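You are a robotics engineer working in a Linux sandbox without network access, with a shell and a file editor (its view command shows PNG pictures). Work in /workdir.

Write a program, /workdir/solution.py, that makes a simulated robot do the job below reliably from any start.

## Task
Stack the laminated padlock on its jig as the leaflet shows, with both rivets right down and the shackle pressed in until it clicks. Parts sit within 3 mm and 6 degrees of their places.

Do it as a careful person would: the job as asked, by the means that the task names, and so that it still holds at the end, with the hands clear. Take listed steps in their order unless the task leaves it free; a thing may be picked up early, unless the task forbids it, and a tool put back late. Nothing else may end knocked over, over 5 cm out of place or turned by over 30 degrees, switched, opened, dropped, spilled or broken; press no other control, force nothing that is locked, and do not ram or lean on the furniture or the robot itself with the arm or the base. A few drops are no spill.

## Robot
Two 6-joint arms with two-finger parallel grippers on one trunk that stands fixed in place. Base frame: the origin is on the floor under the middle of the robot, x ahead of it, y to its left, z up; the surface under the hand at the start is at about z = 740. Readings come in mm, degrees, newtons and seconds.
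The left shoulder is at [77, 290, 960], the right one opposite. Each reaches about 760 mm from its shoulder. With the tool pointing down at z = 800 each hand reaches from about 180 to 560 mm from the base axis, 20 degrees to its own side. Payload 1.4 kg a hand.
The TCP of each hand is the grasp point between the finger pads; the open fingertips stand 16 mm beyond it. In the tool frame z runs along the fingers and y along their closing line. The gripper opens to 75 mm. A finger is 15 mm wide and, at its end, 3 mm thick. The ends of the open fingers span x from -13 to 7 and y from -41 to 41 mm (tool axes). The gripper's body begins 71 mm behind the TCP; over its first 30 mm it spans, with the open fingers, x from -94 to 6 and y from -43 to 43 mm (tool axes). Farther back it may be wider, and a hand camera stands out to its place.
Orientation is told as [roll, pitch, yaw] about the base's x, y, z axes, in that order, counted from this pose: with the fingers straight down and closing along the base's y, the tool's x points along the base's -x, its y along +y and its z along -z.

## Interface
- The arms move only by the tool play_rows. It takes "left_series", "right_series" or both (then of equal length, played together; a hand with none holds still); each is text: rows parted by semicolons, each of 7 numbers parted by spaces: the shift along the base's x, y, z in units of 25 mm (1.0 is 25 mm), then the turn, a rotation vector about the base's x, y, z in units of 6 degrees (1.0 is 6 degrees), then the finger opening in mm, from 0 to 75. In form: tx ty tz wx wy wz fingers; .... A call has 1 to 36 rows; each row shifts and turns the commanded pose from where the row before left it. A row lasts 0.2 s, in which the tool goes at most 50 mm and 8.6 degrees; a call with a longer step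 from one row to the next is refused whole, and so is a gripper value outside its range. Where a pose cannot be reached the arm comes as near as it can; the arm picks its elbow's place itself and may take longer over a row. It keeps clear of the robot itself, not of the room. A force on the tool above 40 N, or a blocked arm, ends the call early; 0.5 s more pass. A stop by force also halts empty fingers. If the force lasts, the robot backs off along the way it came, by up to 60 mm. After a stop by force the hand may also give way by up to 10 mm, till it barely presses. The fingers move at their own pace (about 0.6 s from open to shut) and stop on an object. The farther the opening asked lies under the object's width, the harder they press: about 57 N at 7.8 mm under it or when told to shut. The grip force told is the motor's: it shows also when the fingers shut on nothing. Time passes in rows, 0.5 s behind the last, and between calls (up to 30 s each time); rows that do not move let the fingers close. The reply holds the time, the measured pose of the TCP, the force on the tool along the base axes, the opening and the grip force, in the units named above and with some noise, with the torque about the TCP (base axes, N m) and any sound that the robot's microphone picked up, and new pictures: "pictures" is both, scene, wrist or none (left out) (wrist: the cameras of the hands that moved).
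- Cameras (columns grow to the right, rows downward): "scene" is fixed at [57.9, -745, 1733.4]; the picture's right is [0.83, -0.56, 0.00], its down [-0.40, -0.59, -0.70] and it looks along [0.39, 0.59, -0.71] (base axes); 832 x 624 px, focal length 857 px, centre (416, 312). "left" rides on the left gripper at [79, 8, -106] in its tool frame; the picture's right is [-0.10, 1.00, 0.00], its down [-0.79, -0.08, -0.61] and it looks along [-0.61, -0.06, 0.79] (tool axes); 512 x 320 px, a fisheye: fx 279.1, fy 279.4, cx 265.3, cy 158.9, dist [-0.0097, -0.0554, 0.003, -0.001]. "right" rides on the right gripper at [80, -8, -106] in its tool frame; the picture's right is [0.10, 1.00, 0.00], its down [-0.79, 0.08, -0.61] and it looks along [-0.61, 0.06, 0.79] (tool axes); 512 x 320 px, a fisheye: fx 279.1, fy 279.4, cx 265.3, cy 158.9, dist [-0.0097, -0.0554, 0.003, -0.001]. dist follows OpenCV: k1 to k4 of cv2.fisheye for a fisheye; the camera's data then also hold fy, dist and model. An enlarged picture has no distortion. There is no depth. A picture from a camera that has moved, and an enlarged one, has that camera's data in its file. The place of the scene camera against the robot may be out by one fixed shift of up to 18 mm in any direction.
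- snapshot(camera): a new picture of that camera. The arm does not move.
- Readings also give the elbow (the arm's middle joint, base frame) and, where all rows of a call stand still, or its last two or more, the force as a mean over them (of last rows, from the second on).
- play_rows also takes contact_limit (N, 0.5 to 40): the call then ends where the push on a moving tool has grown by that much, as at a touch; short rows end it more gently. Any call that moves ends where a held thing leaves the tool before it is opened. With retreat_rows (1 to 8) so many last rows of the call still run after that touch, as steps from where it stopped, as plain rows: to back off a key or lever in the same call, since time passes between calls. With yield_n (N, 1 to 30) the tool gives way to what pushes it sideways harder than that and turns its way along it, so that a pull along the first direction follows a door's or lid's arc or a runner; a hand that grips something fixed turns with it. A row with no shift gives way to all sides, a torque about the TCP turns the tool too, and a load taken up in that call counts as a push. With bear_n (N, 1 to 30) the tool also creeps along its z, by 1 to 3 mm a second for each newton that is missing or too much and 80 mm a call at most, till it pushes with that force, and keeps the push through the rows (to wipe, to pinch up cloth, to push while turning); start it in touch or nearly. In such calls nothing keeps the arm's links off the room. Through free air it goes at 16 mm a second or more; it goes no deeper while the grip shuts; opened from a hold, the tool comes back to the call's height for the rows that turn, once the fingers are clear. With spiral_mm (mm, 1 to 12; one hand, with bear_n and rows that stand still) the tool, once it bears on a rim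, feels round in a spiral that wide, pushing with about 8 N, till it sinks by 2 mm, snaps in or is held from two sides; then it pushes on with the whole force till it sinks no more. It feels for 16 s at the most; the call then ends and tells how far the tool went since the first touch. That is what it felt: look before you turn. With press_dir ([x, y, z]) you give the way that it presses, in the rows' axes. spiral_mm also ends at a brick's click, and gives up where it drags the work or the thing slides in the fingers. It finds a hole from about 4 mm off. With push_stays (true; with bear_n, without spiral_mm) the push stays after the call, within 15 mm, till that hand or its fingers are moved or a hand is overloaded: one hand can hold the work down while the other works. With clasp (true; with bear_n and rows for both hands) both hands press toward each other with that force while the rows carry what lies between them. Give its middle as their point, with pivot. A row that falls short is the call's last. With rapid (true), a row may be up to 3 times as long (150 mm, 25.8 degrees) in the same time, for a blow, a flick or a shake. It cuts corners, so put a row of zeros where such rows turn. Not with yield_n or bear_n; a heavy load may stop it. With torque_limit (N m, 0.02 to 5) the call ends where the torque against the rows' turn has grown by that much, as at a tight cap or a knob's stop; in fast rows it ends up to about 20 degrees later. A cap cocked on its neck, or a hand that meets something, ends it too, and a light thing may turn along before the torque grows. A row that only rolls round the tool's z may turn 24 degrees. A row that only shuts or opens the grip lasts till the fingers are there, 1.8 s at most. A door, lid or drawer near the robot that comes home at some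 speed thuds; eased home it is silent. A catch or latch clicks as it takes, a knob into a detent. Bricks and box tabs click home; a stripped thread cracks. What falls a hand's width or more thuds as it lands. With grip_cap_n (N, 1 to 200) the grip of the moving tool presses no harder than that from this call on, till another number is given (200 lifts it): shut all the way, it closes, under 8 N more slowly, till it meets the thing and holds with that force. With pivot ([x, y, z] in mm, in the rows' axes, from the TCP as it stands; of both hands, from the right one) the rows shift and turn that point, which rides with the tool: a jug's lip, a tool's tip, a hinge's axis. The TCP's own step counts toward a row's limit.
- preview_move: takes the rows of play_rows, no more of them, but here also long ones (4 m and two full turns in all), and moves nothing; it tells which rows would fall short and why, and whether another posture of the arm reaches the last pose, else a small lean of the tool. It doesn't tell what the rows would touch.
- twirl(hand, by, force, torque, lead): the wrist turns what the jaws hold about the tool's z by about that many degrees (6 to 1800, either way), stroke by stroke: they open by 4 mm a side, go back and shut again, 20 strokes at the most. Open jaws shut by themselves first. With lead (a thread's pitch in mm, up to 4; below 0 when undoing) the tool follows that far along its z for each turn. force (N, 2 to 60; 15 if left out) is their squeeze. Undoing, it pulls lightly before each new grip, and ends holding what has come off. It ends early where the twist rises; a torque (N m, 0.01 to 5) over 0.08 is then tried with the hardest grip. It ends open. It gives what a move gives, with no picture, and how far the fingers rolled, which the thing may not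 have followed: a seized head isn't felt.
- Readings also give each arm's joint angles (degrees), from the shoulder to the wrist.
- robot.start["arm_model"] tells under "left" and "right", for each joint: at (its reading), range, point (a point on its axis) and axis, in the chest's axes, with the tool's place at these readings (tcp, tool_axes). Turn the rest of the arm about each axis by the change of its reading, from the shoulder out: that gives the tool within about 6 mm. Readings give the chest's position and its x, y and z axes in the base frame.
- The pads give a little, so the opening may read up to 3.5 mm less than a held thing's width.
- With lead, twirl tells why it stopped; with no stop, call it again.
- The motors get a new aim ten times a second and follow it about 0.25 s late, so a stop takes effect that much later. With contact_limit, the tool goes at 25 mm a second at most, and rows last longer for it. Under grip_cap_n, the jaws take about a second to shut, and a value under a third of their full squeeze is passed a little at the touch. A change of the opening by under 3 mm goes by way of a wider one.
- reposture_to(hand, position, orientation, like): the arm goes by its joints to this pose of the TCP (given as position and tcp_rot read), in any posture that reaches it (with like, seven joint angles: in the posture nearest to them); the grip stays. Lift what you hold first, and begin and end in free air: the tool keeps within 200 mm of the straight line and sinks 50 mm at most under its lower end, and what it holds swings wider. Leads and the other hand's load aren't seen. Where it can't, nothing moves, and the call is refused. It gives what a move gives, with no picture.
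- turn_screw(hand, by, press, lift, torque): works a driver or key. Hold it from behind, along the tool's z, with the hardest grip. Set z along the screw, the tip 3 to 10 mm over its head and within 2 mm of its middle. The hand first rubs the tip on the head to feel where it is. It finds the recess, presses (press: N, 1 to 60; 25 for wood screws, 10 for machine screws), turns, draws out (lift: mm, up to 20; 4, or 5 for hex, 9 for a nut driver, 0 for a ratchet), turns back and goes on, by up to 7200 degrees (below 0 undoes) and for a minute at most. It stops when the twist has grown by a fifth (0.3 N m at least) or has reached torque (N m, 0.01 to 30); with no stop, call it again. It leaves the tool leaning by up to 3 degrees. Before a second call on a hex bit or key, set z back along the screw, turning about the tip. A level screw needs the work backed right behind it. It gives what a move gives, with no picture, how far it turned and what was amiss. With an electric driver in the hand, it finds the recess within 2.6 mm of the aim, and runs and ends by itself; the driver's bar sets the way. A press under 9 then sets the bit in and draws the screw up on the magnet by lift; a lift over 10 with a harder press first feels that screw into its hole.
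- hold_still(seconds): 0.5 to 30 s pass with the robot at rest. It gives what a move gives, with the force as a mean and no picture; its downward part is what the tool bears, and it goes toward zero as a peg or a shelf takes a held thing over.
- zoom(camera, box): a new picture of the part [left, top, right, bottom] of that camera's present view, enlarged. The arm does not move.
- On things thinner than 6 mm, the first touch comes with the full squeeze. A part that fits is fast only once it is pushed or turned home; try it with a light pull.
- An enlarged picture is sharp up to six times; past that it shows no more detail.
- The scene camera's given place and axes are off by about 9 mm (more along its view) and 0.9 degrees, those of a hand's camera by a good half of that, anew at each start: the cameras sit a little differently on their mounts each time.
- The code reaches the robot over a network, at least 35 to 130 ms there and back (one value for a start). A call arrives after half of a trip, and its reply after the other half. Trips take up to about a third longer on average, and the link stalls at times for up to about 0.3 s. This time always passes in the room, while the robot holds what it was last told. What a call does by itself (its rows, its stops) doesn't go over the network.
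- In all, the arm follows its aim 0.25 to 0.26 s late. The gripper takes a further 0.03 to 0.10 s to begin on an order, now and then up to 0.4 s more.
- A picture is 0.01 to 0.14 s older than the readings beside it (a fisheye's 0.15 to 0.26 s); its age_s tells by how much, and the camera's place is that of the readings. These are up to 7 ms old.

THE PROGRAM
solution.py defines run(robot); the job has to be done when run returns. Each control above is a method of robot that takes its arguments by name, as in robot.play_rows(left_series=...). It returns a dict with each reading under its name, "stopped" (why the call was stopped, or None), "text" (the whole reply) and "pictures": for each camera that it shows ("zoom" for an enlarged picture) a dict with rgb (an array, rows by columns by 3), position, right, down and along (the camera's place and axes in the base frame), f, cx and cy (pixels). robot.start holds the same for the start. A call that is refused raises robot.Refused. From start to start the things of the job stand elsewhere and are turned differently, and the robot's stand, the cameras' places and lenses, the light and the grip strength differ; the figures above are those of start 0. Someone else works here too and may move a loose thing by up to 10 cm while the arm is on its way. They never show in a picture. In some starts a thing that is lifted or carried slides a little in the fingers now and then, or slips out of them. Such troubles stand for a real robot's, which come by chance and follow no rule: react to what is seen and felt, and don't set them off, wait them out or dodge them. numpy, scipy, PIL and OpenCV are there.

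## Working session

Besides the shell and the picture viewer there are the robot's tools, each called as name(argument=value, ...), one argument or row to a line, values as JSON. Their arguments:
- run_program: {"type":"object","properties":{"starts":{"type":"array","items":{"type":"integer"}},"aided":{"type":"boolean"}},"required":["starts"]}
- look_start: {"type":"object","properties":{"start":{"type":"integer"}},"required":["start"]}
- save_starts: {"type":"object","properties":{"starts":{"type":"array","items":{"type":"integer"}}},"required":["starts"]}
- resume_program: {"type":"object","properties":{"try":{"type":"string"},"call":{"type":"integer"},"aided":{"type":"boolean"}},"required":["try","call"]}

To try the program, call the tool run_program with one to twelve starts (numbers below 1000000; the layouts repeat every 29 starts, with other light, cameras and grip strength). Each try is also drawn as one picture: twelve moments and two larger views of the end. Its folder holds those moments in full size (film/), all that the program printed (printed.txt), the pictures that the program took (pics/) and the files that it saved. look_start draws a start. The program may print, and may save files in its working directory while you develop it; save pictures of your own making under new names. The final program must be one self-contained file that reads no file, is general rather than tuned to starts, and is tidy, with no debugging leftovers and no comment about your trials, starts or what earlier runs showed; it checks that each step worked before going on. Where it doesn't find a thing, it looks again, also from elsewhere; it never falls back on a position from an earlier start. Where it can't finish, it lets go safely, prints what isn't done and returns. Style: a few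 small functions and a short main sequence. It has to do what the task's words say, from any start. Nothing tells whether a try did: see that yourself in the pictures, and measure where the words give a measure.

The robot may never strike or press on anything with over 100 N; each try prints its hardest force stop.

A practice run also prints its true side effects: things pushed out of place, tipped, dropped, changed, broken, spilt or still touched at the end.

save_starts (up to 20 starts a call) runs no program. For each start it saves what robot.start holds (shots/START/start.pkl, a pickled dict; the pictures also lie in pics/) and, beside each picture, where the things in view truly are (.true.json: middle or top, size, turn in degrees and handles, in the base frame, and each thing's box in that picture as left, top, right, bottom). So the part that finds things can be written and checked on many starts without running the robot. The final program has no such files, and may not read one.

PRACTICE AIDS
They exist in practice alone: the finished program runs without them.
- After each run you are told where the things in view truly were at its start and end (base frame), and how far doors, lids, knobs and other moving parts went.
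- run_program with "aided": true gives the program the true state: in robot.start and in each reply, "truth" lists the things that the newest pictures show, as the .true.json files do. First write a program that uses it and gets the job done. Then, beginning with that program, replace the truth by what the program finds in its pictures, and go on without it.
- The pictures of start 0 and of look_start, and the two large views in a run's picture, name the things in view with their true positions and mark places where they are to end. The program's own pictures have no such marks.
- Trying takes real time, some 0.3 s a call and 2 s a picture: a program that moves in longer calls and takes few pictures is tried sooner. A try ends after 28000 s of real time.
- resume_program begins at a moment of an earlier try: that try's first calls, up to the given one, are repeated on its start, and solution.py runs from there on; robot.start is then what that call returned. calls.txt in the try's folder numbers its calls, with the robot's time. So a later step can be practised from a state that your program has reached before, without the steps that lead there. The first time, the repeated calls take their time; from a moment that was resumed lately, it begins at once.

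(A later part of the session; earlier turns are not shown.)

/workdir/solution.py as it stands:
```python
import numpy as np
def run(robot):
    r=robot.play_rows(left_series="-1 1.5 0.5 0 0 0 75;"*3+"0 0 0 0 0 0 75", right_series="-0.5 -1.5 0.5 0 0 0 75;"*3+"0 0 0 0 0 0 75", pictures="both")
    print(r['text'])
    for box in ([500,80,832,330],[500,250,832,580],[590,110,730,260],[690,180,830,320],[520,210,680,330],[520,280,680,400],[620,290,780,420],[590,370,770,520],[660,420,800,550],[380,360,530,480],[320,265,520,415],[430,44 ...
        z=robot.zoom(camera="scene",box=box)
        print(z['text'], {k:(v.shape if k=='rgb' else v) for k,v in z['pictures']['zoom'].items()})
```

run_program(
  starts=[1],
)

```text
start 1: the program ran to its end; ended at 2 s after 13 calls; force stops 0; side effects: none; picture: runs/004_start1/film.png
truly, at the start (base frame, mm): keyhole plate middle [462.0, 70.0, 760.0], turned -90.0 degrees; core plate middle [465.0, 165.0, 760.0], turned -93.0 degrees; core plate middle [588.0, 75.0, 760.0], turned -86.0 degrees; core plate middle [526.0, 166.0, 760.0], turned -90.0 degrees; latch plate middle [590.0, 166.0, 760.0], turned -90.0 degrees; shackle plate middle [525.0, 64.0, 760.0], turned -89.0 degrees; lock cylinder middle [510.0, -208.0, 758.0], turned -99.0 degrees; locking bar middle [513.0, -165.0, 750.0], turned -88.0 degrees; rivet middle [476.0, -255.0, 765.0], turned -90.0 degrees; rivet middle [524.0, -255.0, 765.0], turned -90.0 degrees; shackle middle [562.0, -184.0, 780.0], turned -90.0 degrees; lock case middle [458.0, -384.0, 761.0], turned -86.0 degrees; dead bolt middle [536.0, -374.0, 757.0], turned -90.0 degrees; cover plate middle [608.0, -384.0, 759.0], turned -90.0 degrees; bolt keep middle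 [536.0, -458.0, 758.0], turned -90.0 degrees
truly, at the end (base frame, mm): keyhole plate middle [462.0, 70.0, 760.0], turned -90.0 degrees; core plate middle [465.0, 165.0, 760.0], turned -93.0 degrees; core plate middle [588.0, 75.0, 760.0], turned -86.0 degrees; core plate middle [526.0, 166.0, 760.0], turned -90.0 degrees; latch plate middle [590.0, 166.0, 760.0], turned -90.0 degrees; shackle plate middle [525.0, 64.0, 760.0], turned -89.0 degrees; lock cylinder middle [510.0, -208.0, 758.0], turned -99.0 degrees; locking bar middle [513.0, -165.0, 750.0], turned -88.0 degrees; rivet middle [476.0, -255.0, 765.0], turned -90.0 degrees; rivet middle [524.0, -255.0, 765.0], turned -90.0 degrees; shackle middle [562.0, -184.0, 780.0], turned -90.0 degrees; lock case middle [458.0, -384.0, 761.0], turned -86.0 degrees; dead bolt middle [536.0, -374.0, 757.0], turned -90.0 degrees; bolt keep middle [536.0, -458.0, 758.0], turned -90.0 degrees; cover plate middle [608.0, -384.0, 759.0], turned -90.0 degrees
58.5, 'cx': -1022.2, 'cy': 588.3, 'age_s': 0.1, 'rgb': (624, 832, 3)}
5.20 times; it has an f, cx and cy of its own {'position': array([ 251.2, -644.8, 1311.2]), 'right': array([ 0.9474, -0.3201,  0.    ]), 'down': array([-0.1794, -0.5307, -0.8283]), 'along': array([ 0.2652,  0.7847, -0.5602]), 'f': 4384.9, 'cx': -540.8, 'cy': 530.4, 'age_s': 0.084, 'rgb': (624, 832, 3)}
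5.20 times; it has an f, cx and cy of its own {'position': array([ 251.2, -644.8, 1311.2]), 'right': array([ 0.9474, -0.3201,  0.    ]), 'down': array([-0.1794, -0.5307, -0.8283]), 'along': array([ 0.2652,  0.7847, -0.5602]), 'f': 4384.9, 'cx': -540.8, 'cy': 166.4, 'age_s': 0.067, 'rgb': (624, 832, 3)}
4.80 times; it has an f, cx and cy of its own {'position': array([ 251.2, -644.8, 1311.2]), 'right': array([ 0.9474, -0.3201,  0.    ]), 'down': array([-0.1794, -0.5307, -0.8283]), 'along': array([ 0.2652,  0.7847, -0.5602]), 'f': 4047.6, 'cx': -947.2, 'cy': 105.6, 'age_s': 0.06, 'rgb': (624, 832, 3)}
4.16 times; it has an f, cx and cy of its own {'position': array([ 251.2, -644.8, 1311.2]), 'right': array([ 0.9474, -0.3201,  0.    ]), 'down': array([-0.1794, -0.5307, -0.8283]), 'along': array([ 0.2652,  0.7847, -0.5602]), 'f': 3508.0, 'cx': -682.2, 'cy': -241.3, 'age_s': 0.053, 'rgb': (624, 832, 3)}
4.80 times; it has an f, cx and cy of its own {'position': array([ 251.2, -644.8, 1311.2]), 'right': array([ 0.9474, -0.3201,  0.    ]), 'down': array([-0.1794, -0.5307, -0.8283]), 'along': array([ 0.2652,  0.7847, -0.5602]), 'f': 4047.6, 'cx': -1091.2, 'cy': -518.4, 'age_s': 0.113, 'rgb': (624, 832, 3)}
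5.20 times; it has an f, cx and cy of its own {'position': array([ 251.2, -644.8, 1311.2]), 'right': array([ 0.9474, -0.3201,  0.    ]), 'down': array([-0.1794, -0.5307, -0.8283]), 'along': array([ 0.2652,  0.7847, -0.5602]), 'f': 4384.9, 'cx': 213.2, 'cy': -249.6, 'age_s': 0.097, 'rgb': (624, 832, 3)}
4.16 times; it has an f, cx and cy of its own {'position': array([ 251.2, -644.8, 1311.2]), 'right': array([ 0.9474, -0.3201,  0.    ]), 'down': array([-0.1794, -0.5307, -0.8283]), 'along': array([ 0.2652,  0.7847, -0.5602]), 'f': 3508.0, 'cx': 399.4, 'cy': 195.5, 'age_s': 0.1, 'rgb': (624, 832, 3)}
3.67 times; it has an f, cx and cy of its own {'position': array([ 251.2, -644.8, 1311.2]), 'right': array([ 0.9474, -0.3201,  0.    ]), 'down': array([-0.1794, -0.5307, -0.8283]), 'along': array([ 0.2652,  0.7847, -0.5602]), 'f': 3095.3, 'cx': -2.4, 'cy': -469.8, 'age_s': 0.093, 'rgb': (624, 832, 3)}
```

```bash
cd /workdir; ls -R runs/004_start1; cat runs/004_start1/calls.txt; head -40 runs/004_start1/printed.txt
```

```text
runs/004_start1:
calls.txt
film
film.png
pics
printed.txt
solution.py

runs/004_start1/film:
00_0s.png
01_0s.png
02_0s.png
03_1s.png
04_1s.png
05_1s.png
06_1s.png
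07_1s.png
08_1s.png
09_2s.png
10_2s.png
11_2s.png

runs/004_start1/pics:
000_left.json
000_left.png
000_right.json
000_right.png
000_scene.json
000_scene.png
001_left.json
001_left.png
001_right.json
001_right.png
001_scene.json
001_scene.png
002_zoom.json
002_zoom.png
003_zoom.json
003_zoom.png
004_zoom.json
004_zoom.png
005_zoom.json
005_zoom.png
006_zoom.json
006_zoom.png
007_zoom.json
007_zoom.png
008_zoom.json
008_zoom.png
009_zoom.json
009_zoom.png
010_zoom.json
010_zoom.png
011_zoom.json
011_zoom.png
012_zoom.json
012_zoom.png
013_zoom.json
013_zoom.png
1 0.9 s play_rows
2 1.0 s zoom
3 1.1 s zoom
4 1.1 s zoom
5 1.2 s zoom
6 1.3 s zoom
7 1.3 s zoom
8 1.4 s zoom
9 1.4 s zoom
10 1.5 s zoom
11 1.6 s zoom
12 1.6 s zoom
13 1.7 s zoom
t: 0.9
left_position: [218.6, 158.7, 1035.8]
left_tcp_rot: [-0.2, -1.1, 0.0]
left_wrist_force: [0.4, -1.0, 0.6]
left_moment: [0.04, 0.01, 0.02]
left_opening: 75.0
left_gripper_force: 0.1
left_joint angles: [35.2, -5.1, 0.0, 96.5, 87.6, 90.5, 35.2]
left_elbow: [60.6, 301.7, 1221.3]
left hand out of reach, approached as far as the arm can: row 2 (row 2: joint 4 at its end (1 is at the shoulder); short by 22.0 mm and 0.0 degrees)
right_position: [275.4, -218.4, 1000.8]
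right_tcp_rot: [0.3, -0.3, -0.1]
right_wrist_force: [2.9, 1.5, 1.2]
right_moment: [0.0, -0.01, -0.04]
right_opening: 74.8
right_gripper_force: 0.1
right_joint angles: [17.3, -0.2, 0.0, 100.1, 79.8, 89.8, 17.4]
right_elbow: [80.3, -294.2, 1222.0]
left joints allow a turn about the tool's z of: [110.0, -30.0]
right joints allow a turn about the tool's z of: [100.0, -140.0]
chest position: [-0.0, 0.1, 959.9]
chest axes: [[1.0, 0.0, 0.0], [0.0, 1.0, 0.0], [0.0, 0.0, 1.0]]
2.50 times; it has an f, cx and cy of its own {'position': array([ 251.2, -644.8, 1311.2]), 'right': array([ 0.9474, -0.3201,  0.    ]), 'down': array([-0.1794, -0.5307, -0.8283]), 'along': array([ 0.2652,  0.7847, -0.5602]), 'f': 2104.8, 'cx': -206.3, 'cy': 579.1, 'age_s': 0.111, 'rgb': (624, 832, 3)}
1.89 times; it has an f, cx and cy of its own {'position': array([ 251.2, -644.8, 1311.2]), 'right': array([ 0.9474, -0.3201,  0.    ]), 'down': array([-0.1794, -0.5307, -0.8283]), 'along': array([ 0.2652,  0.7847, -0.5602]), 'f': 1594.5, 'cx': 45.4, 'cy': 117.2, 'age_s': 0.104, 'rgb': (624, 832, 3)}
4.16 times; it has an f, cx and cy of its own {'position': array([ 251.2, -644.8, 1311.2]), 'right': array([ 0.9474, -0.3201,  0.    ]), 'down': array([-0.1794, -0.5307, -0.8283]), 'along': array([ 0.2652,  0.7847, -0.5602]), 'f': 3508.0, 'cx': -599.0, 'cy': 840.3, 'age_s': 0.097, 'rgb': (624, 832, 3)}
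4.46 times; it has an f, cx and cy of its own {'position': array([ 251.2, -644.8, 1311.2]), 'right': array([ 0.9474, -0.3201,  0.    ]), 'down': array([-0.1794, -0.5307, -0.8283]), 'along': array([ 0.2652,  0.7847, -0.5602]), 'f': 3758.5, 'cx': -1022.2, 'cy': 588.3, 'age_s': 0.1, 'rgb': (624, 832, 3)}
5.20 times; it has an f, cx and cy of its own {'position': array([ 251.2, -644.8, 1311.2]), 'right': array([ 0.9474, -0.3201,  0.    ]), 'down': array([-0.1794, -0.5307, -0.8283]), 'along': array([ 0.2652,  0.7847, -0.5602]), 'f': 4384.9, 'cx': -540.8, 'cy': 530.4, 'age_s': 0.084, 'rgb': (624, 832, 3)}
5.20 times; it has an f, cx and cy of its own {'position': array([ 251.2, -644.8, 1311.2]), 'right': array([ 0.9474, -0.3201,  0.    ]), 'down': array([-0.1794, -0.5307, -0.8283]), 'along': array([ 0.2652,  0.7847, -0.5602]), 'f': 4384.9, 'cx': -540.8, 'cy': 166.4, 'age_s': 0.067, 'rgb': (624, 832, 3)}
4.80 times; it has an f, cx and cy of its own {'position': array([ 251.2, -644.8, 1311.2]), 'right': array([ 0.9474, -0.3201,  0.    ]), 'down': array([-0.1794, -0.5307, -0.8283]), 'along': array([ 0.2652,  0.7847, -0.5602]), 'f': 4047.6, 'cx': -947.2, 'cy': 105.6, 'age_s': 0.06, 'rgb': (624, 832, 3)}
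4.16 times; it has an f, cx and cy of its own {'position': array([ 251.2, -644.8, 1311.2]), 'right': array([ 0.9474, -0.3201,  0.    ]), 'down': array([-0.1794, -0.5307, -0.8283]), 'along': array([ 0.2652,  0.7847, -0.5602]), 'f': 3508.0, 'cx': -682.2, 'cy': -241.3, 'age_s': 0.053, 'rgb': (624, 832, 3)}
4.80 times; it has an f, cx and cy of its own {'position': array([ 251.2, -644.8, 1311.2]), 'right': array([ 0.9474, -0.3201,  0.    ]), 'down': array([-0.1794, -0.5307, -0.8283]), 'along': array([ 0.2652,  0.7847, -0.5602]), 'f': 4047.6, 'cx': -1091.2, 'cy': -518.4, 'age_s': 0.113, 'rgb': (624, 832, 3)}
5.20 times; it has an f, cx and cy of its own {'position': array([ 251.2, -644.8, 1311.2]), 'right': array([ 0.9474, -0.3201,  0.    ]), 'down': array([-0.1794, -0.5307, -0.8283]), 'along': array([ 0.2652,  0.7847, -0.5602]), 'f': 4384.9, 'cx': 213.2, 'cy': -249.6, 'age_s': 0.097, 'rgb': (624, 832, 3)}
4.16 times; it has an f, cx and cy of its own {'position': array([ 251.2, -644.8, 1311.2]), 'right': array([ 0.9474, -0.3201,  0.    ]), 'down': array([-0.1794, -0.5307, -0.8283]), 'along': array([ 0.2652,  0.7847, -0.5602]), 'f': 3508.0, 'cx': 399.4, 'cy': 195.5, 'age_s': 0.1, 'rgb': (624, 832, 3)}
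3.67 times; it has an f, cx and cy of its own {'position': array([ 251.2, -644.8, 1311.2]), 'right': array([ 0.9474, -0.3201,  0.    ]), 'down': array([-0.1794, -0.5307, -0.8283]), 'along': array([ 0.2652,  0.7847, -0.5602]), 'f': 3095.3, 'cx': -2.4, 'cy': -469.8, 'age_s': 0.093, 'rgb': (624, 832, 3)}
```

View /workdir/runs/004_start1/pics/004_zoom.png

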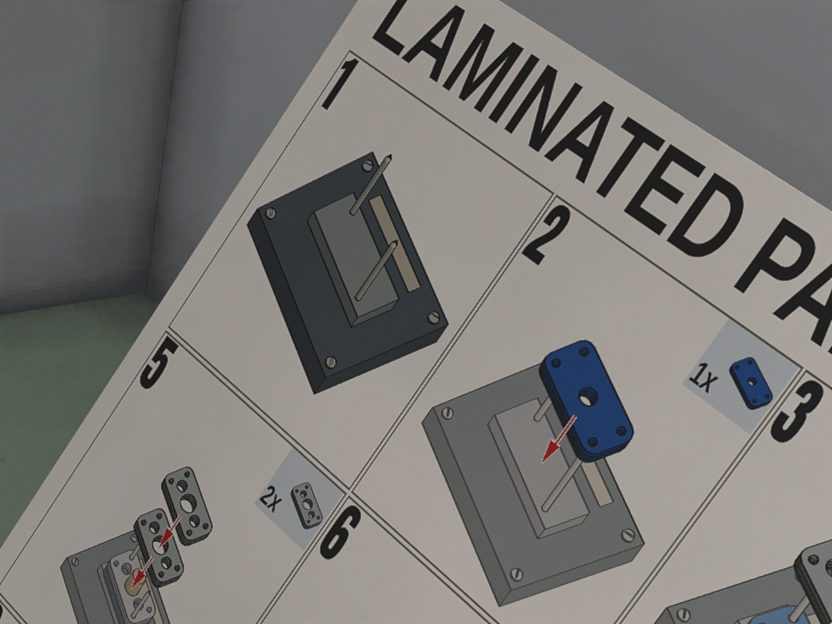

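View /workdir/runs/004_start1/pics/003_zoom.png

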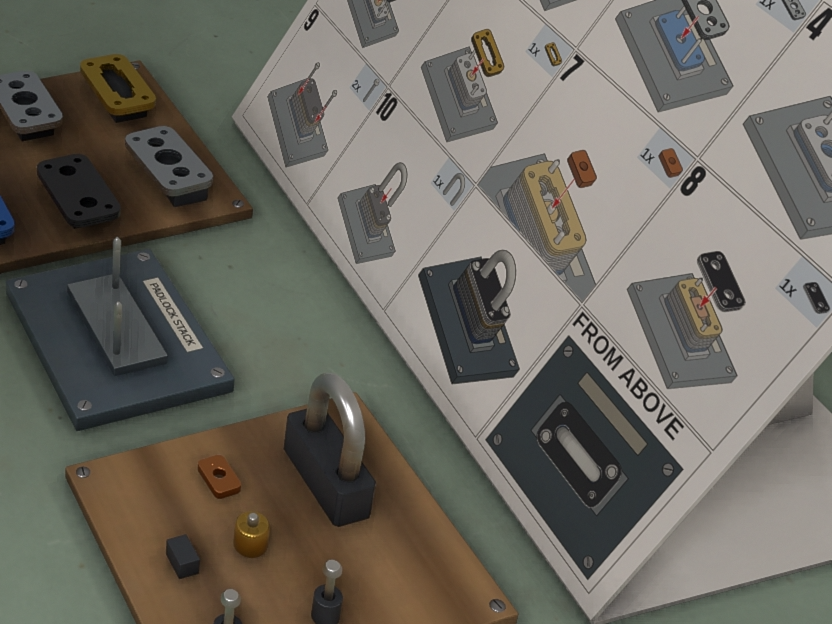

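View /workdir/runs/004_start1/pics/011_zoom.png

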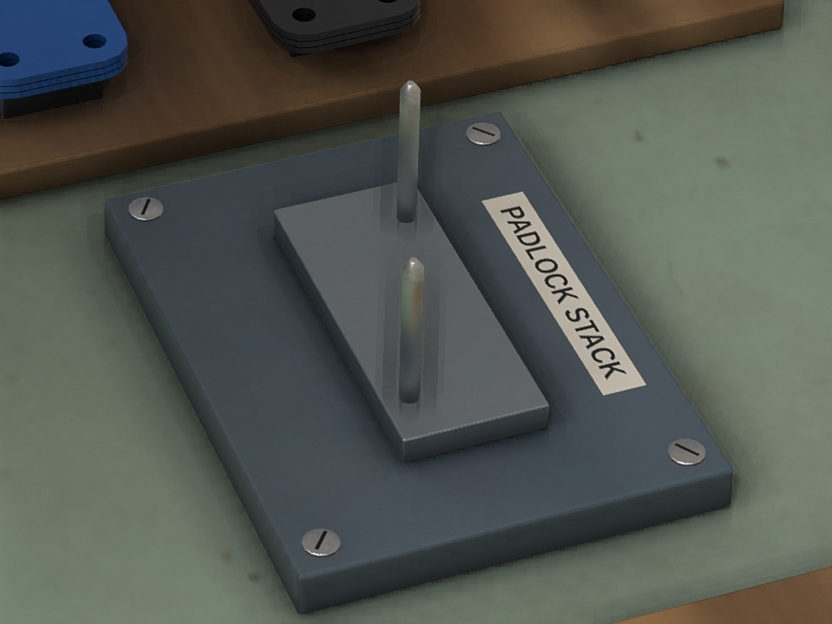

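View /workdir/runs/004_start1/pics/012_zoom.png

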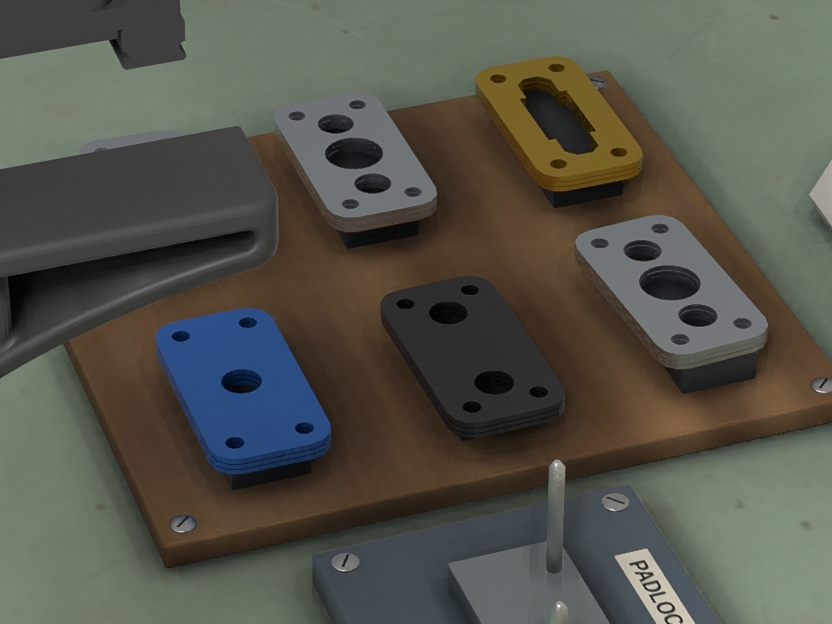

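View /workdir/runs/004_start1/pics/013_zoom.png

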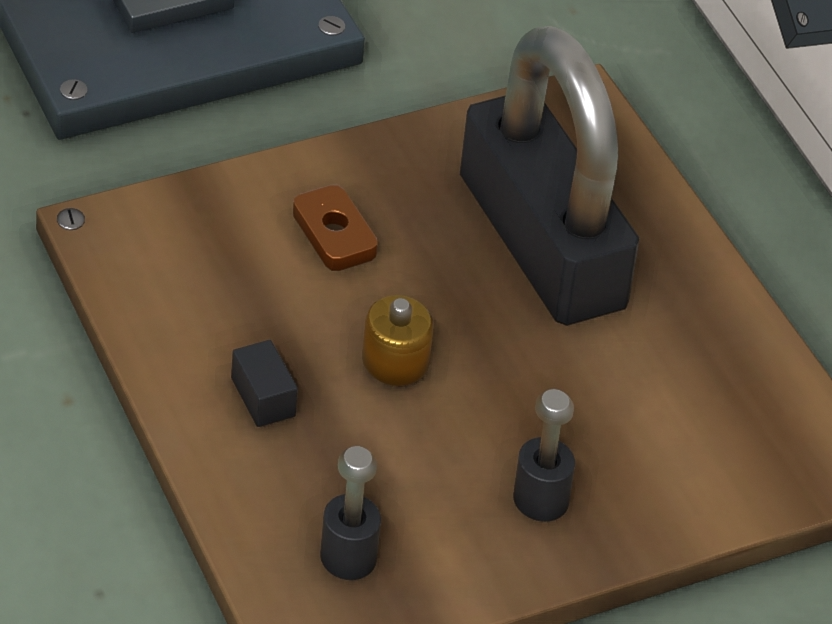

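```bash
cd /workdir; python3 -c "
from PIL import Image
ims=[Image.open(f'runs/004_start1/pics/{i:03d}_zoom.png') for i in (5,6,7,8,9,10)]
W=Image.new('RGB',(832*2,624*3))
for k,im in enumerate(ims): W.paste(im,((k%2)*832,(k//2)*624))
W.save('pics/leaf.png')"
```

```text
(no output)
```

View /workdir/pics/leaf.png

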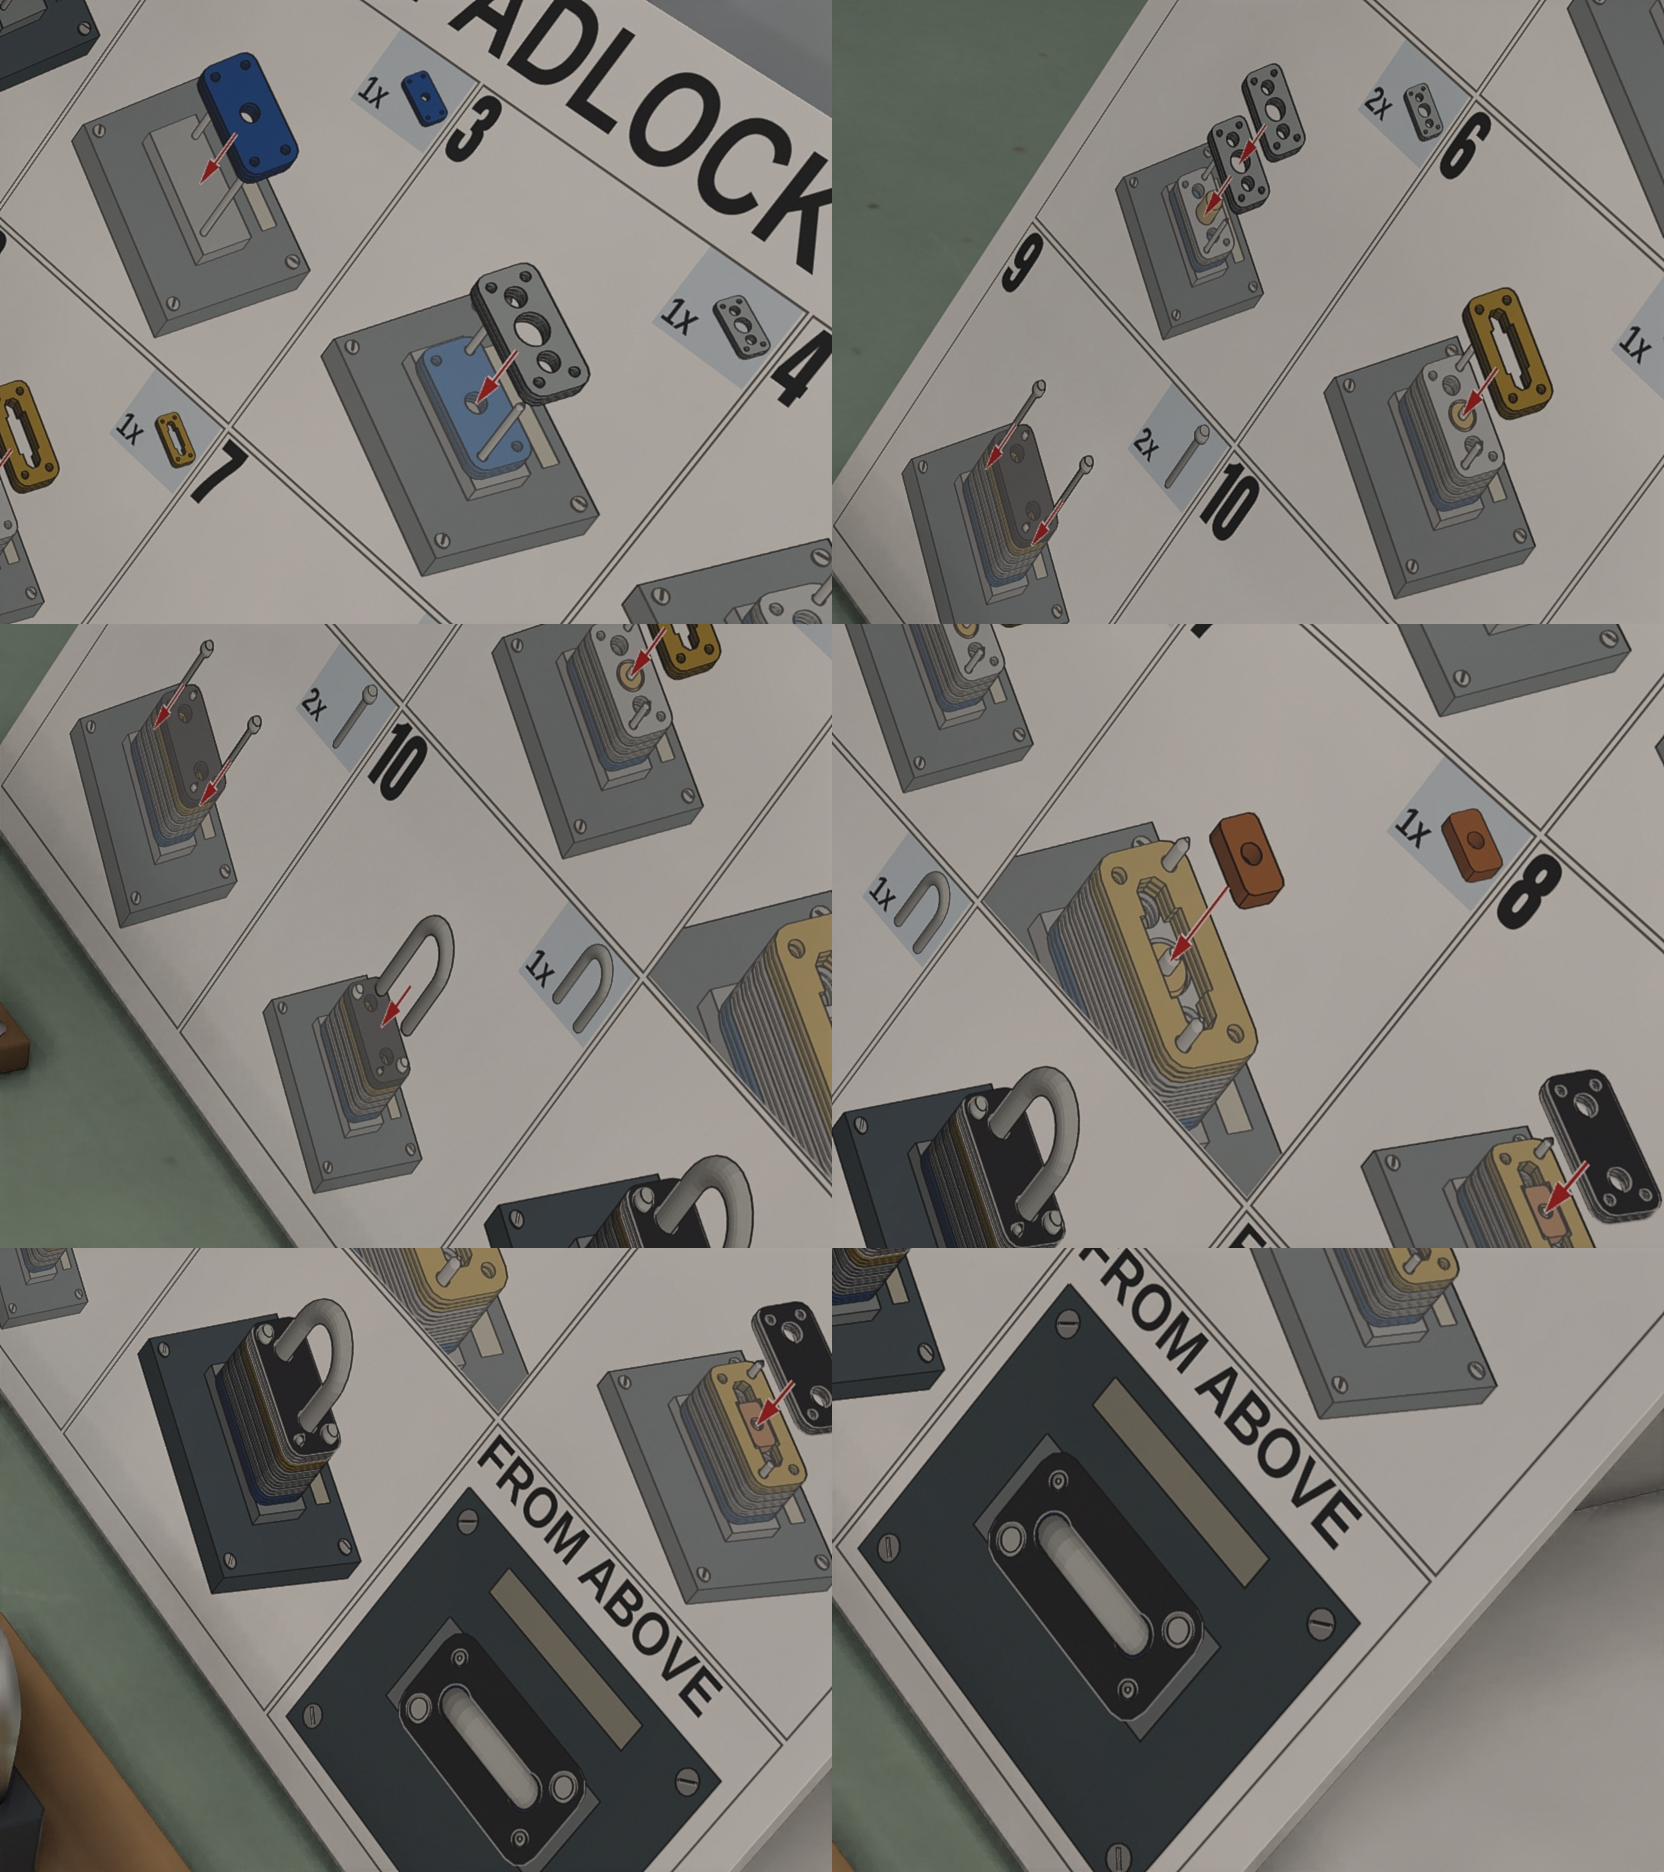

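```bash
cd /workdir; cat > kin.py <<'E'
import numpy as np, pickle
from scipy.spatial.transform import Rotation as Rot
from scipy.optimize import least_squares
R0=np.diag([-1.,1,-1])
def fk(model,q,chest=np.array([0,0,960.])):
    p=np.array(model['tcp'],float); R=np.array(model['tool_axes']).T
    for i in range(6,-1,-1):
        a=np.array(model['axis'][i])
        if not a.any(): continue
        Q=Rot.from_rotvec(a/np.linalg.norm(a)*np.radians(q[i]-model['at'][i])).as_matrix()
        c=np.array(model['point'][i]); p=c+Q@(p-c); R=Q@R
    return p+chest,R
def ik(model,p,R,q0=None):
    idx=[0,1,3,4,5,6]
    q=np.array(model['at'] if q0 is None else q0,float)
    lo=np.array(model['range'])[idx,0]; hi=np.array(model['range'])[idx,1]
    def f(x):
        q[idx]=x; pp,RR=fk(model,q)
        return np.r_[pp-p,200*Rot.from_matrix(RR@R.T).as_rotvec()]
    s=least_squares(f,np.clip(q[idx],lo+1e-3,hi-1e-3),bounds=(lo,hi)); q[idx]=s.x
    return q.copy(),np.linalg.norm(s.fun)
def ori(yaw,pitch):
    return Rot.from_euler('z',yaw,degrees=True).as_matrix()@Rot.from_euler('y',-pitch,degrees=True).as_matrix()@R0
if __name__=='__main__':
    d=pickle.load(open('shots/0/start.pkl','rb')); M=d['arm_model']
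    np.set_printoptions(precision=0,suppress=True,linewidth=200)
    p=d['pictures']['scene']
    for side,pts in (('left',[(590,65,776),(590,65,830),(590,166,776),(462,70,776),(462,166,776),(500,-45,776),(500,-45,830)]),('right',[(500,-45,776),(500,-45,850),(562,-184,830),(562,-184,880),(574,-247,764),(476,-160,764),(476,-255,800)])):
      for yaw,pitch in ((0,0),(0,15),(0,25),(0,35),(90,0),(90,-15),(90,-25),(90,-35),(-90,0),(-90,20),(-90,-15),(-90,-25)):
        print(side,yaw,pitch,' | '.join(f"{q[[3,4,5,6]]}{'' if e<1 else ' X%d'%e}" for q,e in (ik(M[side],np.array(P),ori(yaw,pitch)) for P in pts)))
E
python3 kin.py; python3 -c "
import pickle,numpy as np
for s in (0,1,2,3,4):
  d=pickle.load(open(f'/workdir/shots/{s}/start.pkl','rb')); p=d['pictures']['scene']
  print(p['position']+p['along']*(750-p['position'][2])/p['along'][2], d['pictures']['left']['f'],d['pictures']['left']['cx'],d['pictures']['left']['dist'],d['pictures']['right']['f'])
"
```

```text
left 0 0 [14. 70. 90. 23.] X55 | [14. 75. 90. 23.] X60 | [14. 75. 90. 13.] X35 | [54. 62. 90. 27.] | [73. 53. 90. 17.] | [14. 74. 90. 36.] X38 | [14. 78. 90. 36.] X44
left 0 15 [14. 65. 96. 23.] X18 | [14. 69. 96. 23.] X23 | [30. 60. 94. 14.] | [81. 37. 97. 29.] | [96. 29. 95. 18.] | [14. 69. 99. 37.] X6 | [14. 74. 99. 37.] X12
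left 0 25 [ 36.  48. 100.  23.] | [ 23.  61. 100.  23.] | [63. 33. 96. 14.] | [ 94.  21. 103.  29.] | [109.  12.  98.  18.] | [ 48.  46. 106.  37.] | [ 40.  56. 106.  37.]
left 0 35 [ 63.  24. 105.  22.] | [ 59.  32. 105.  22.] | [81. 13. 99. 13.] | [106.   5. 109.  29.] | [120.  -4. 102.  18.] | [ 67.  27. 113.  37.] | [ 63.  36. 113.  37.]
left 90 0 [ 14.  78.  90. 111.] X19 | [ 14.  83.  90. 111.] X24 | [ 14.  82.  90. 100.] X2 | [ 82.  49.  90. 115.] | [ 94.  43.  90. 103.] | [ 14.  82.  88. 118.] X19 | [ 14.  87.  88. 118.] X20
left 90 -15 [ 14.  75.  76. 107.] X6 | [ 14.  80.  76. 107.] X10 | [29. 72. 75. 95.] | [ 91.  37.  76. 110.] | [97. 37. 75. 97.] | [ 53.  54.  76. 118.] X10 | [ 48.  63.  76. 118.] X10
left 90 -25 [ 14.  72.  66. 105.] | [ 14.  78.  66. 105.] X3 | [32. 68. 65. 93.] | [ 96.  30.  66. 108.] | [99. 34. 65. 94.] | [ 64.  42.  68. 118.] X7 | [ 61.  50.  68. 118.] X7
left 90 -35 [ 31.  60.  56. 103.] | [ 26.  68.  56. 103.] | [32. 67. 55. 90.] | [ 98.  23.  56. 107.] | [98. 33. 55. 90.] | [ 71.  31.  58. 118.] X6 | [ 70.  39.  58. 118.] X6
left -90 0 [ 14.  73.  90. -64.] X41 | [ 14.  78.  90. -64.] X46 | [ 14.  79.  90. -72.] X16 | [ 63.  58.  90. -56.] | [ 84.  48.  90. -66.] | [ 14.  75.  90. -50.] X34 | [ 14.  79.  90. -50.] X39
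left -90 20 [ 14.  70.  72. -65.] X19 | [ 14.  75.  72. -65.] X24 | [ 14.  78.  71. -77.] X2 | [ 82.  40.  72. -60.] | [ 94.  38.  71. -73.] | [ 14.  70.  74. -51.] | [ 14.  75.  74. -51.] X6
left -90 -15 [ 14.  75. 103. -63.] X60 | [ 14.  80. 103. -63.] X64 | [ 14.  80. 104. -69.] X29 | [ 38.  78. 102. -51.] | [ 73.  58. 103. -61.] | [ 14.  78. 101. -49.] X60 | [ 14.  83. 101. -49.] X65
left -90 -25 [ 14.  77. 111. -63.] X73 | [ 14.  81. 112. -63.] X76 | [ 14.  81. 113. -68.] X39 | [ 24.  88. 109. -48.] X9 | [ 64.  67. 111. -56.] | [ 14.  81. 108. -49.] X78 | [ 14.  85. 109. -49.] X82
right 0 0 [14. 81. 90. 28.] X8 | [14. 87. 90. 28.] X17 | [14. 84. 90. 12.] X21 | [14. 87. 90. 12.] X30 | [14. 78. 90.  5.] X16 | [66. 55. 90. 17.] | [73. 56. 90.  6.]
right 0 15 [60. 47. 97. 29.] | [50. 60. 97. 29.] | [51. 56. 93. 13.] | [39. 67. 93. 13.] | [57. 45. 92.  6.] | [91. 29. 95. 18.] | [96. 31. 92.  6.]
right 0 25 [ 77.  29. 103.  29.] | [ 71.  42. 103.  29.] | [73. 35. 96. 13.] | [67. 45. 96. 13.] | [78. 24. 93.  6.] | [104.  12.  98.  18.] | [110.  15.  93.   6.]
right 0 35 [ 91.  12. 109.  29.] | [ 86.  25. 109.  29.] | [90. 16. 98. 12.] | [84. 26. 98. 12.] | [93.  4. 94.  5.] | [116.  -5. 102.  18.] | [122.  -2.  94.   6.]
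right 90 0 [ 22.  79.  90. -56.] | [ 16.  88.  90. -56.] X7 | [ 14.  88.  90. -72.] X1 | [ 21.  88.  90. -73.] X10 | [ 38.  69.  90. -79.] | [ 78.  49.  90. -66.] | [ 87.  50.  90. -78.]
right 90 -15 [ 14.  85. 102. -53.] X21 | [ 21.  88. 102. -53.] X29 | [ 16.  88. 104. -69.] X13 | [ 23.  88. 104. -69.] X21 | [ 14.  83. 104. -75.] X1 | [ 66.  60. 103. -61.] | [ 82.  54. 104. -72.]
right 90 -25 [ 14.  87. 110. -51.] X37 | [ 24.  88. 110. -52.] X44 | [ 18.  88. 113. -66.] X21 | [ 25.  88. 114. -67.] X29 | [ 14.  83. 114. -72.] X8 | [ 55.  69. 111. -56.] | [ 78.  59. 113. -68.]
right 90 -35 [ 17.  88. 117. -50.] X52 | [ 27.  88. 118. -51.] X59 | [ 21.  88. 122. -64.] X31 | [ 27.  88. 122. -65.] X38 | [ 14.  84. 123. -69.] X16 | [ 39.  82. 119. -51.] | [ 72.  65. 122. -63.]
right -90 0 [ 62.  58.  90. 116.] | [ 53.  72.  90. 116.] | [43. 74. 90. 98.] | [27. 88. 90. 98.] | [46. 65. 90. 91.] | [ 89.  44.  90. 103.] | [91. 48. 90. 90.]
right -90 20 [ 30.  84. 106. 118.] X15 | [ 33.  88. 106. 118.] X18 | [ 25.  88. 109. 105.] X3 | [ 30.  88. 109. 105.] X13 | [ 38.  72. 110.  98.] | [ 78.  57. 109. 112.] | [ 87.  53. 110.  99.]
right -90 -15 [ 74.  45.  76. 112.] | [ 69.  57.  76. 112.] | [50. 68. 75. 94.] | [40. 78. 75. 94.] | [45. 64. 75. 86.] | [93. 37. 75. 98.] | [90. 47. 75. 84.]
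right -90 -25 [ 80.  37.  66. 110.] | [ 76.  49.  66. 110.] | [52. 65. 65. 91.] | [44. 75. 65. 91.] | [42. 66. 65. 83.] | [94. 35. 65. 95.] | [89. 48. 65. 80.]
[603.26269036  66.31886633 750.        ] 279.1 265.3 [-0.0097 -0.0554  0.003  -0.001 ] 279.1
[516.87340236 141.30074973 750.        ] 279.1 265.3 [-0.0097 -0.0554  0.003  -0.001 ] 279.1
[624.93369523 139.53070958 750.        ] 279.1 265.3 [-0.0097 -0.0554  0.003  -0.001 ] 279.1
[507.01085292  65.01336467 750.        ] 279.1 265.3 [-0.0097 -0.0554  0.003  -0.001 ] 279.1
[601.60416117 138.87384673 750.        ] 279.1 265.3 [-0.0097 -0.0554  0.003  -0.001 ] 279.1
```

```bash
cd /workdir; mkdir -p dev; cat > dev/base0.py <<'E'
import numpy as np, pickle, time
from scipy.spatial.transform import Rotation as Rot
np.set_printoptions(precision=2,suppress=True,linewidth=200)
R0=np.diag([-1.,1,-1])
def ori(yaw,pitch):
    return Rot.from_euler('z',yaw,degrees=True).as_matrix()@Rot.from_euler('y',-pitch,degrees=True).as_matrix()@R0
LOG=[]
class Arm:
    def __init__(s,robot,side):
        s.robot=robot; s.side=side; s.read(robot.start); s.cp=s.p.copy(); s.cR=s.R.copy(); s.grip=75
    def read(s,r):
        s.r=r; s.p=np.array(r[s.side+'_position']); s.rpy=np.array(r[s.side+'_tcp_rot']); s.R=Rot.from_euler('xyz',s.rpy,degrees=True).as_matrix()@R0
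        s.F=np.array(r[s.side+'_wrist_force']); s.q=np.array(r[s.side+'_joint angles'])
    def go(s,p=None,R=None,grip=None,step=25,still=1,**kw):
        p=s.cp if p is None else np.array(p,float); R=s.cR if R is None else R
        if grip is not None: s.grip=grip
        d=p-s.cp; w=np.degrees(Rot.from_matrix(R@s.cR.T).as_rotvec())
        n=int(min(30,max(1,np.ceil(np.linalg.norm(d)/step),np.ceil(np.linalg.norm(w)/6))))
        row=' '.join(f'{v:.5f}' for v in np.r_[d/n/25,w/n/6,s.grip])
        rows=[row]*n+[f'0 0 0 0 0 0 {s.grip}']*still
        r=s.robot.play_rows(**{s.side+'_series':';'.join(rows)},**kw)
        s.cp=p.copy(); s.cR=R.copy(); s.read(r)
        print(s.side,'t',r['t'],'cmd',s.cp,'err',s.p-s.cp,np.degrees(Rot.from_matrix(s.R@s.cR.T).as_rotvec()),'F',s.F,'q',s.q,'op',r[s.side+'_opening'],r['stopped'] or '')
        return r
    def zoom(s,box,tag='',cam=None):
        r=s.robot.zoom(camera=cam or s.side,box=list(box)); z=r['pictures']['zoom']
        LOG.append(dict(tag=tag,pic=z,p=s.p,R=s.R,q=s.q,cp=s.cp,cR=s.cR,cam=cam or s.side,side=s.side,box=box))
        return z
def save():
    pickle.dump(LOG,open('log.pkl','wb'))
E
cat > dev/e1.py <<'E'
def run(robot):
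    L=Arm(robot,'left'); R=Arm(robot,'right')
    R.go([330,-300,950])
    L.go([420,70,880],ori(0,30))
    L.go([462,70,810],pictures='both')
    z=L.zoom([0,0,512,320]); print({k:(v.shape if k=='rgb' else v) for k,v in z.items()})
    z=L.zoom([145,80,385,260]); print({k:(v.shape if k=='rgb' else v) for k,v in z.items()})
    L.go([500,-45,840],pictures='both')
    L.go([500,-45,815],pictures='both')
    L.zoom([105,60,425,280])
    for d in ([1,0,0],[1,0,0],[1,0,0],[1,0,0],[-1,0,0],[-1,0,0],[-1,0,0],[-1,0,0],[-1,0,0],[-1,0,0],[0,1,0],[0,1,0],[0,1,0],[0,1,0],[0,-1,0],[0,-1,0],[0,-1,0],[0,-1,0],[0,-1,0],[0,-1,0],[0,0,1],[0,0,1],[0,0,1],[0,0,1],[0,0,-1],[0,0,-1],[0,0,-1],[0,0,-1],[0,0,-1],[0,0,-1]):
        L.go(L.cp+d)
    L.go(grip=30,pictures='wrist')
    L.go(grip=0,pictures='wrist')
    L.zoom([185,100,345,220])
    L.go([400,150,900],grip=75)
    R.go([450,-200,880],ori(0,20))
    R.go([500,-190,820],pictures='both')
    R.zoom([105,60,425,280])
    R.go([500,-45,830],pictures='both')
    R.zoom([105,60,425,280])
    save()
E
cat dev/base0.py dev/e1.py > solution.py
```

```text
(no output)
```

run_program(
  starts=[1],
)

```text
start 1: the program ran to its end; ended at 49 s after 47 calls; force stops 0; side effects: none; picture: runs/005_start1/film.png
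truly, at the start (base frame, mm): keyhole plate middle [462.0, 70.0, 760.0], turned -90.0 degrees; core plate middle [465.0, 165.0, 760.0], turned -93.0 degrees; core plate middle [588.0, 75.0, 760.0], turned -86.0 degrees; core plate middle [526.0, 166.0, 760.0], turned -90.0 degrees; latch plate middle [590.0, 166.0, 760.0], turned -90.0 degrees; shackle plate middle [525.0, 64.0, 760.0], turned -89.0 degrees; lock cylinder middle [510.0, -208.0, 758.0], turned -99.0 degrees; locking bar middle [513.0, -165.0, 750.0], turned -88.0 degrees; rivet middle [476.0, -255.0, 765.0], turned -90.0 degrees; rivet middle [524.0, -255.0, 765.0], turned -90.0 degrees; shackle middle [562.0, -184.0, 780.0], turned -90.0 degrees; lock case middle [458.0, -384.0, 761.0], turned -86.0 degrees; dead bolt middle [536.0, -374.0, 757.0], turned -90.0 degrees; cover plate middle [608.0, -384.0, 759.0], turned -90.0 degrees; bolt keep middle [536.0, -458.0, 758.0], turned -90.0 degrees
truly, at the end (base frame, mm): keyhole plate middle [462.0, 70.0, 760.0], turned -90.0 degrees; core plate middle [465.0, 165.0, 760.0], turned -93.0 degrees; core plate middle [588.0, 75.0, 760.0], turned -86.0 degrees; core plate middle [526.0, 166.0, 760.0], turned -90.0 degrees; latch plate middle [590.0, 166.0, 760.0], turned -90.0 degrees; shackle plate middle [525.0, 64.0, 760.0], turned -89.0 degrees; lock cylinder middle [510.0, -208.0, 758.0], turned -99.0 degrees; locking bar middle [513.0, -165.0, 750.0], turned -88.0 degrees; rivet middle [476.0, -255.0, 765.0], turned -90.0 degrees; rivet middle [524.0, -255.0, 765.0], turned -90.0 degrees; shackle middle [562.0, -184.0, 780.0], turned -90.0 degrees; padlock leaflet middle [741.0, -89.0, 873.0], turned -93.0 degrees; lock case middle [458.0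, -384.0, 761.0], turned -86.0 degrees; dead bolt middle [536.0, -374.0, 757.0], turned -90.0 degrees; cover plate middle [608.0, -384.0, 759.0], turned -90.0 degrees; bolt keep middle [536.0, -458.0, 758.0], turned -90.0 degrees
2] op 75.0 
left t 28.3 cmd [498. -47. 815.] err [-0.1  1.7  0.5] [-0.26  0.4  -0.15] F [-1.9  1.7 -0.9] q [ 41.2  58.9   0.   55.5  42.2 108.8  37.2] op 75.0 
left t 29.3 cmd [498. -47. 816.] err [0.4 1.2 1.7] [-0.26  0.3  -0.15] F [-1.3  2.8  0. ] q [ 41.2  58.8   0.   55.2  42.5 108.8  37.2] op 75.0 
left t 30.2 cmd [498. -47. 817.] err [ 1.8 -0.9  4. ] [-0.61 -0.   -0.15] F [ 1.2 -1.1  0.4] q [ 41.2  58.9   0.   54.4  42.9 108.8  37.3] op 75.0 
left t 31.2 cmd [498. -47. 818.] err [ 1.7 -1.   2.8] [-0.52 -0.   -0.1 ] F [ 0.2 -0.6  0.7] q [ 41.3  59.    0.   54.3  42.9 108.8  37.3] op 75.0 
left t 32.1 cmd [498. -47. 819.] err [ 1.5 -0.9  1.8] [-0.52  0.1  -0.1 ] F [-0.1  0.1  0.1] q [ 41.3  58.9   0.   54.4  42.9 108.8  37.3] op 75.0 
left t 33.1 cmd [498. -47. 818.] err [ 1.5 -1.   2.8] [-0.52 -0.   -0.1 ] F [-0.2 -0.7  1.2] q [ 41.3  58.9   0.   54.3  43.  108.8  37.3] op 75.0 
left t 34.1 cmd [498. -47. 817.] err [ 1.2 -0.2  2.7] [-0.43  0.1  -0.15] F [ 2.2 -0.8  1.2] q [ 41.3  59.    0.   54.4  42.9 108.8  37.3] op 75.0 
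left t 35.0 cmd [498. -47. 816.] err [ 0.4 -0.1  2.9] [-0.35  0.2  -0.1 ] F [ 0.9 -0.3  0.2] q [ 41.3  59.    0.   54.6  42.9 108.8  37.3] op 75.0 
left t 36.0 cmd [498. -47. 815.] err [0.4 0.2 2.3] [-0.35  0.3  -0.1 ] F [ 0.8 -2.2  0.2] q [ 41.3  59.    0.   54.9  42.6 108.8  37.3] op 75.0 
left t 36.9 cmd [498. -47. 814.] err [-0.1  0.2  2.4] [-0.35  0.3  -0.1 ] F [-1.4  2.5  0.5] q [ 41.3  59.    0.   55.1  42.4 108.8  37.3] op 75.0 
left t 37.9 cmd [498. -47. 813.] err [0.  0.1 3.5] [-0.35  0.3  -0.1 ] F [-0.1  0.4  0.4] q [ 41.3  59.    0.   55.1  42.4 108.8  37.3] op 75.0 
left t 39.2 cmd [498. -47. 813.] err [-0.1  0.1  3.4] [-0.35  0.3  -0.2 ] F [-1.1  1.3 -0.1] q [ 41.3  59.    0.   55.1  42.4 108.8  37.3] op 30.4 
left t 40.4 cmd [498. -47. 813.] err [-0.1  0.1  3.4] [-0.35  0.3  -0.2 ] F [-0.8  1.   0.3] q [ 41.3  59.    0.   55.1  42.4 108.8  37.3] op 0.0 
left t 43.2 cmd [400. 150. 900.] err [-1.7 -0.2 -3.2] [ 0.44  0.5  -0.05] F [ 2.8 -2.1  0.5] q [ 27.2   9.4   0.  115.5  28.5 103.3  23.9] op 74.7 
right t 45.4 cmd [ 450. -200.  880.] err [-2.8 -2.1  0. ] [0.19 0.5  0.07] F [-2.7 -2.1 -0.3] q [14.6 23.   0.  99.7 38.4 94.7 13.8] op 74.8 
right t 46.9 cmd [ 500. -190.  820.] err [-3.7 -1.8  3.5] [ 0.19  0.4  -0.13] F [-2.1  0.3  1.1] q [14.3 37.7  0.  90.4 32.8 94.7 13.7] op 74.8 
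right t 48.9 cmd [500. -45. 830.] err [0.2 1.2 2.3] [ 0.56 -0.2   0.11] F [-3.  -2.3  0.5] q [31.  51.   0.  64.8 46.4 99.7 29.4] op 74.8
```

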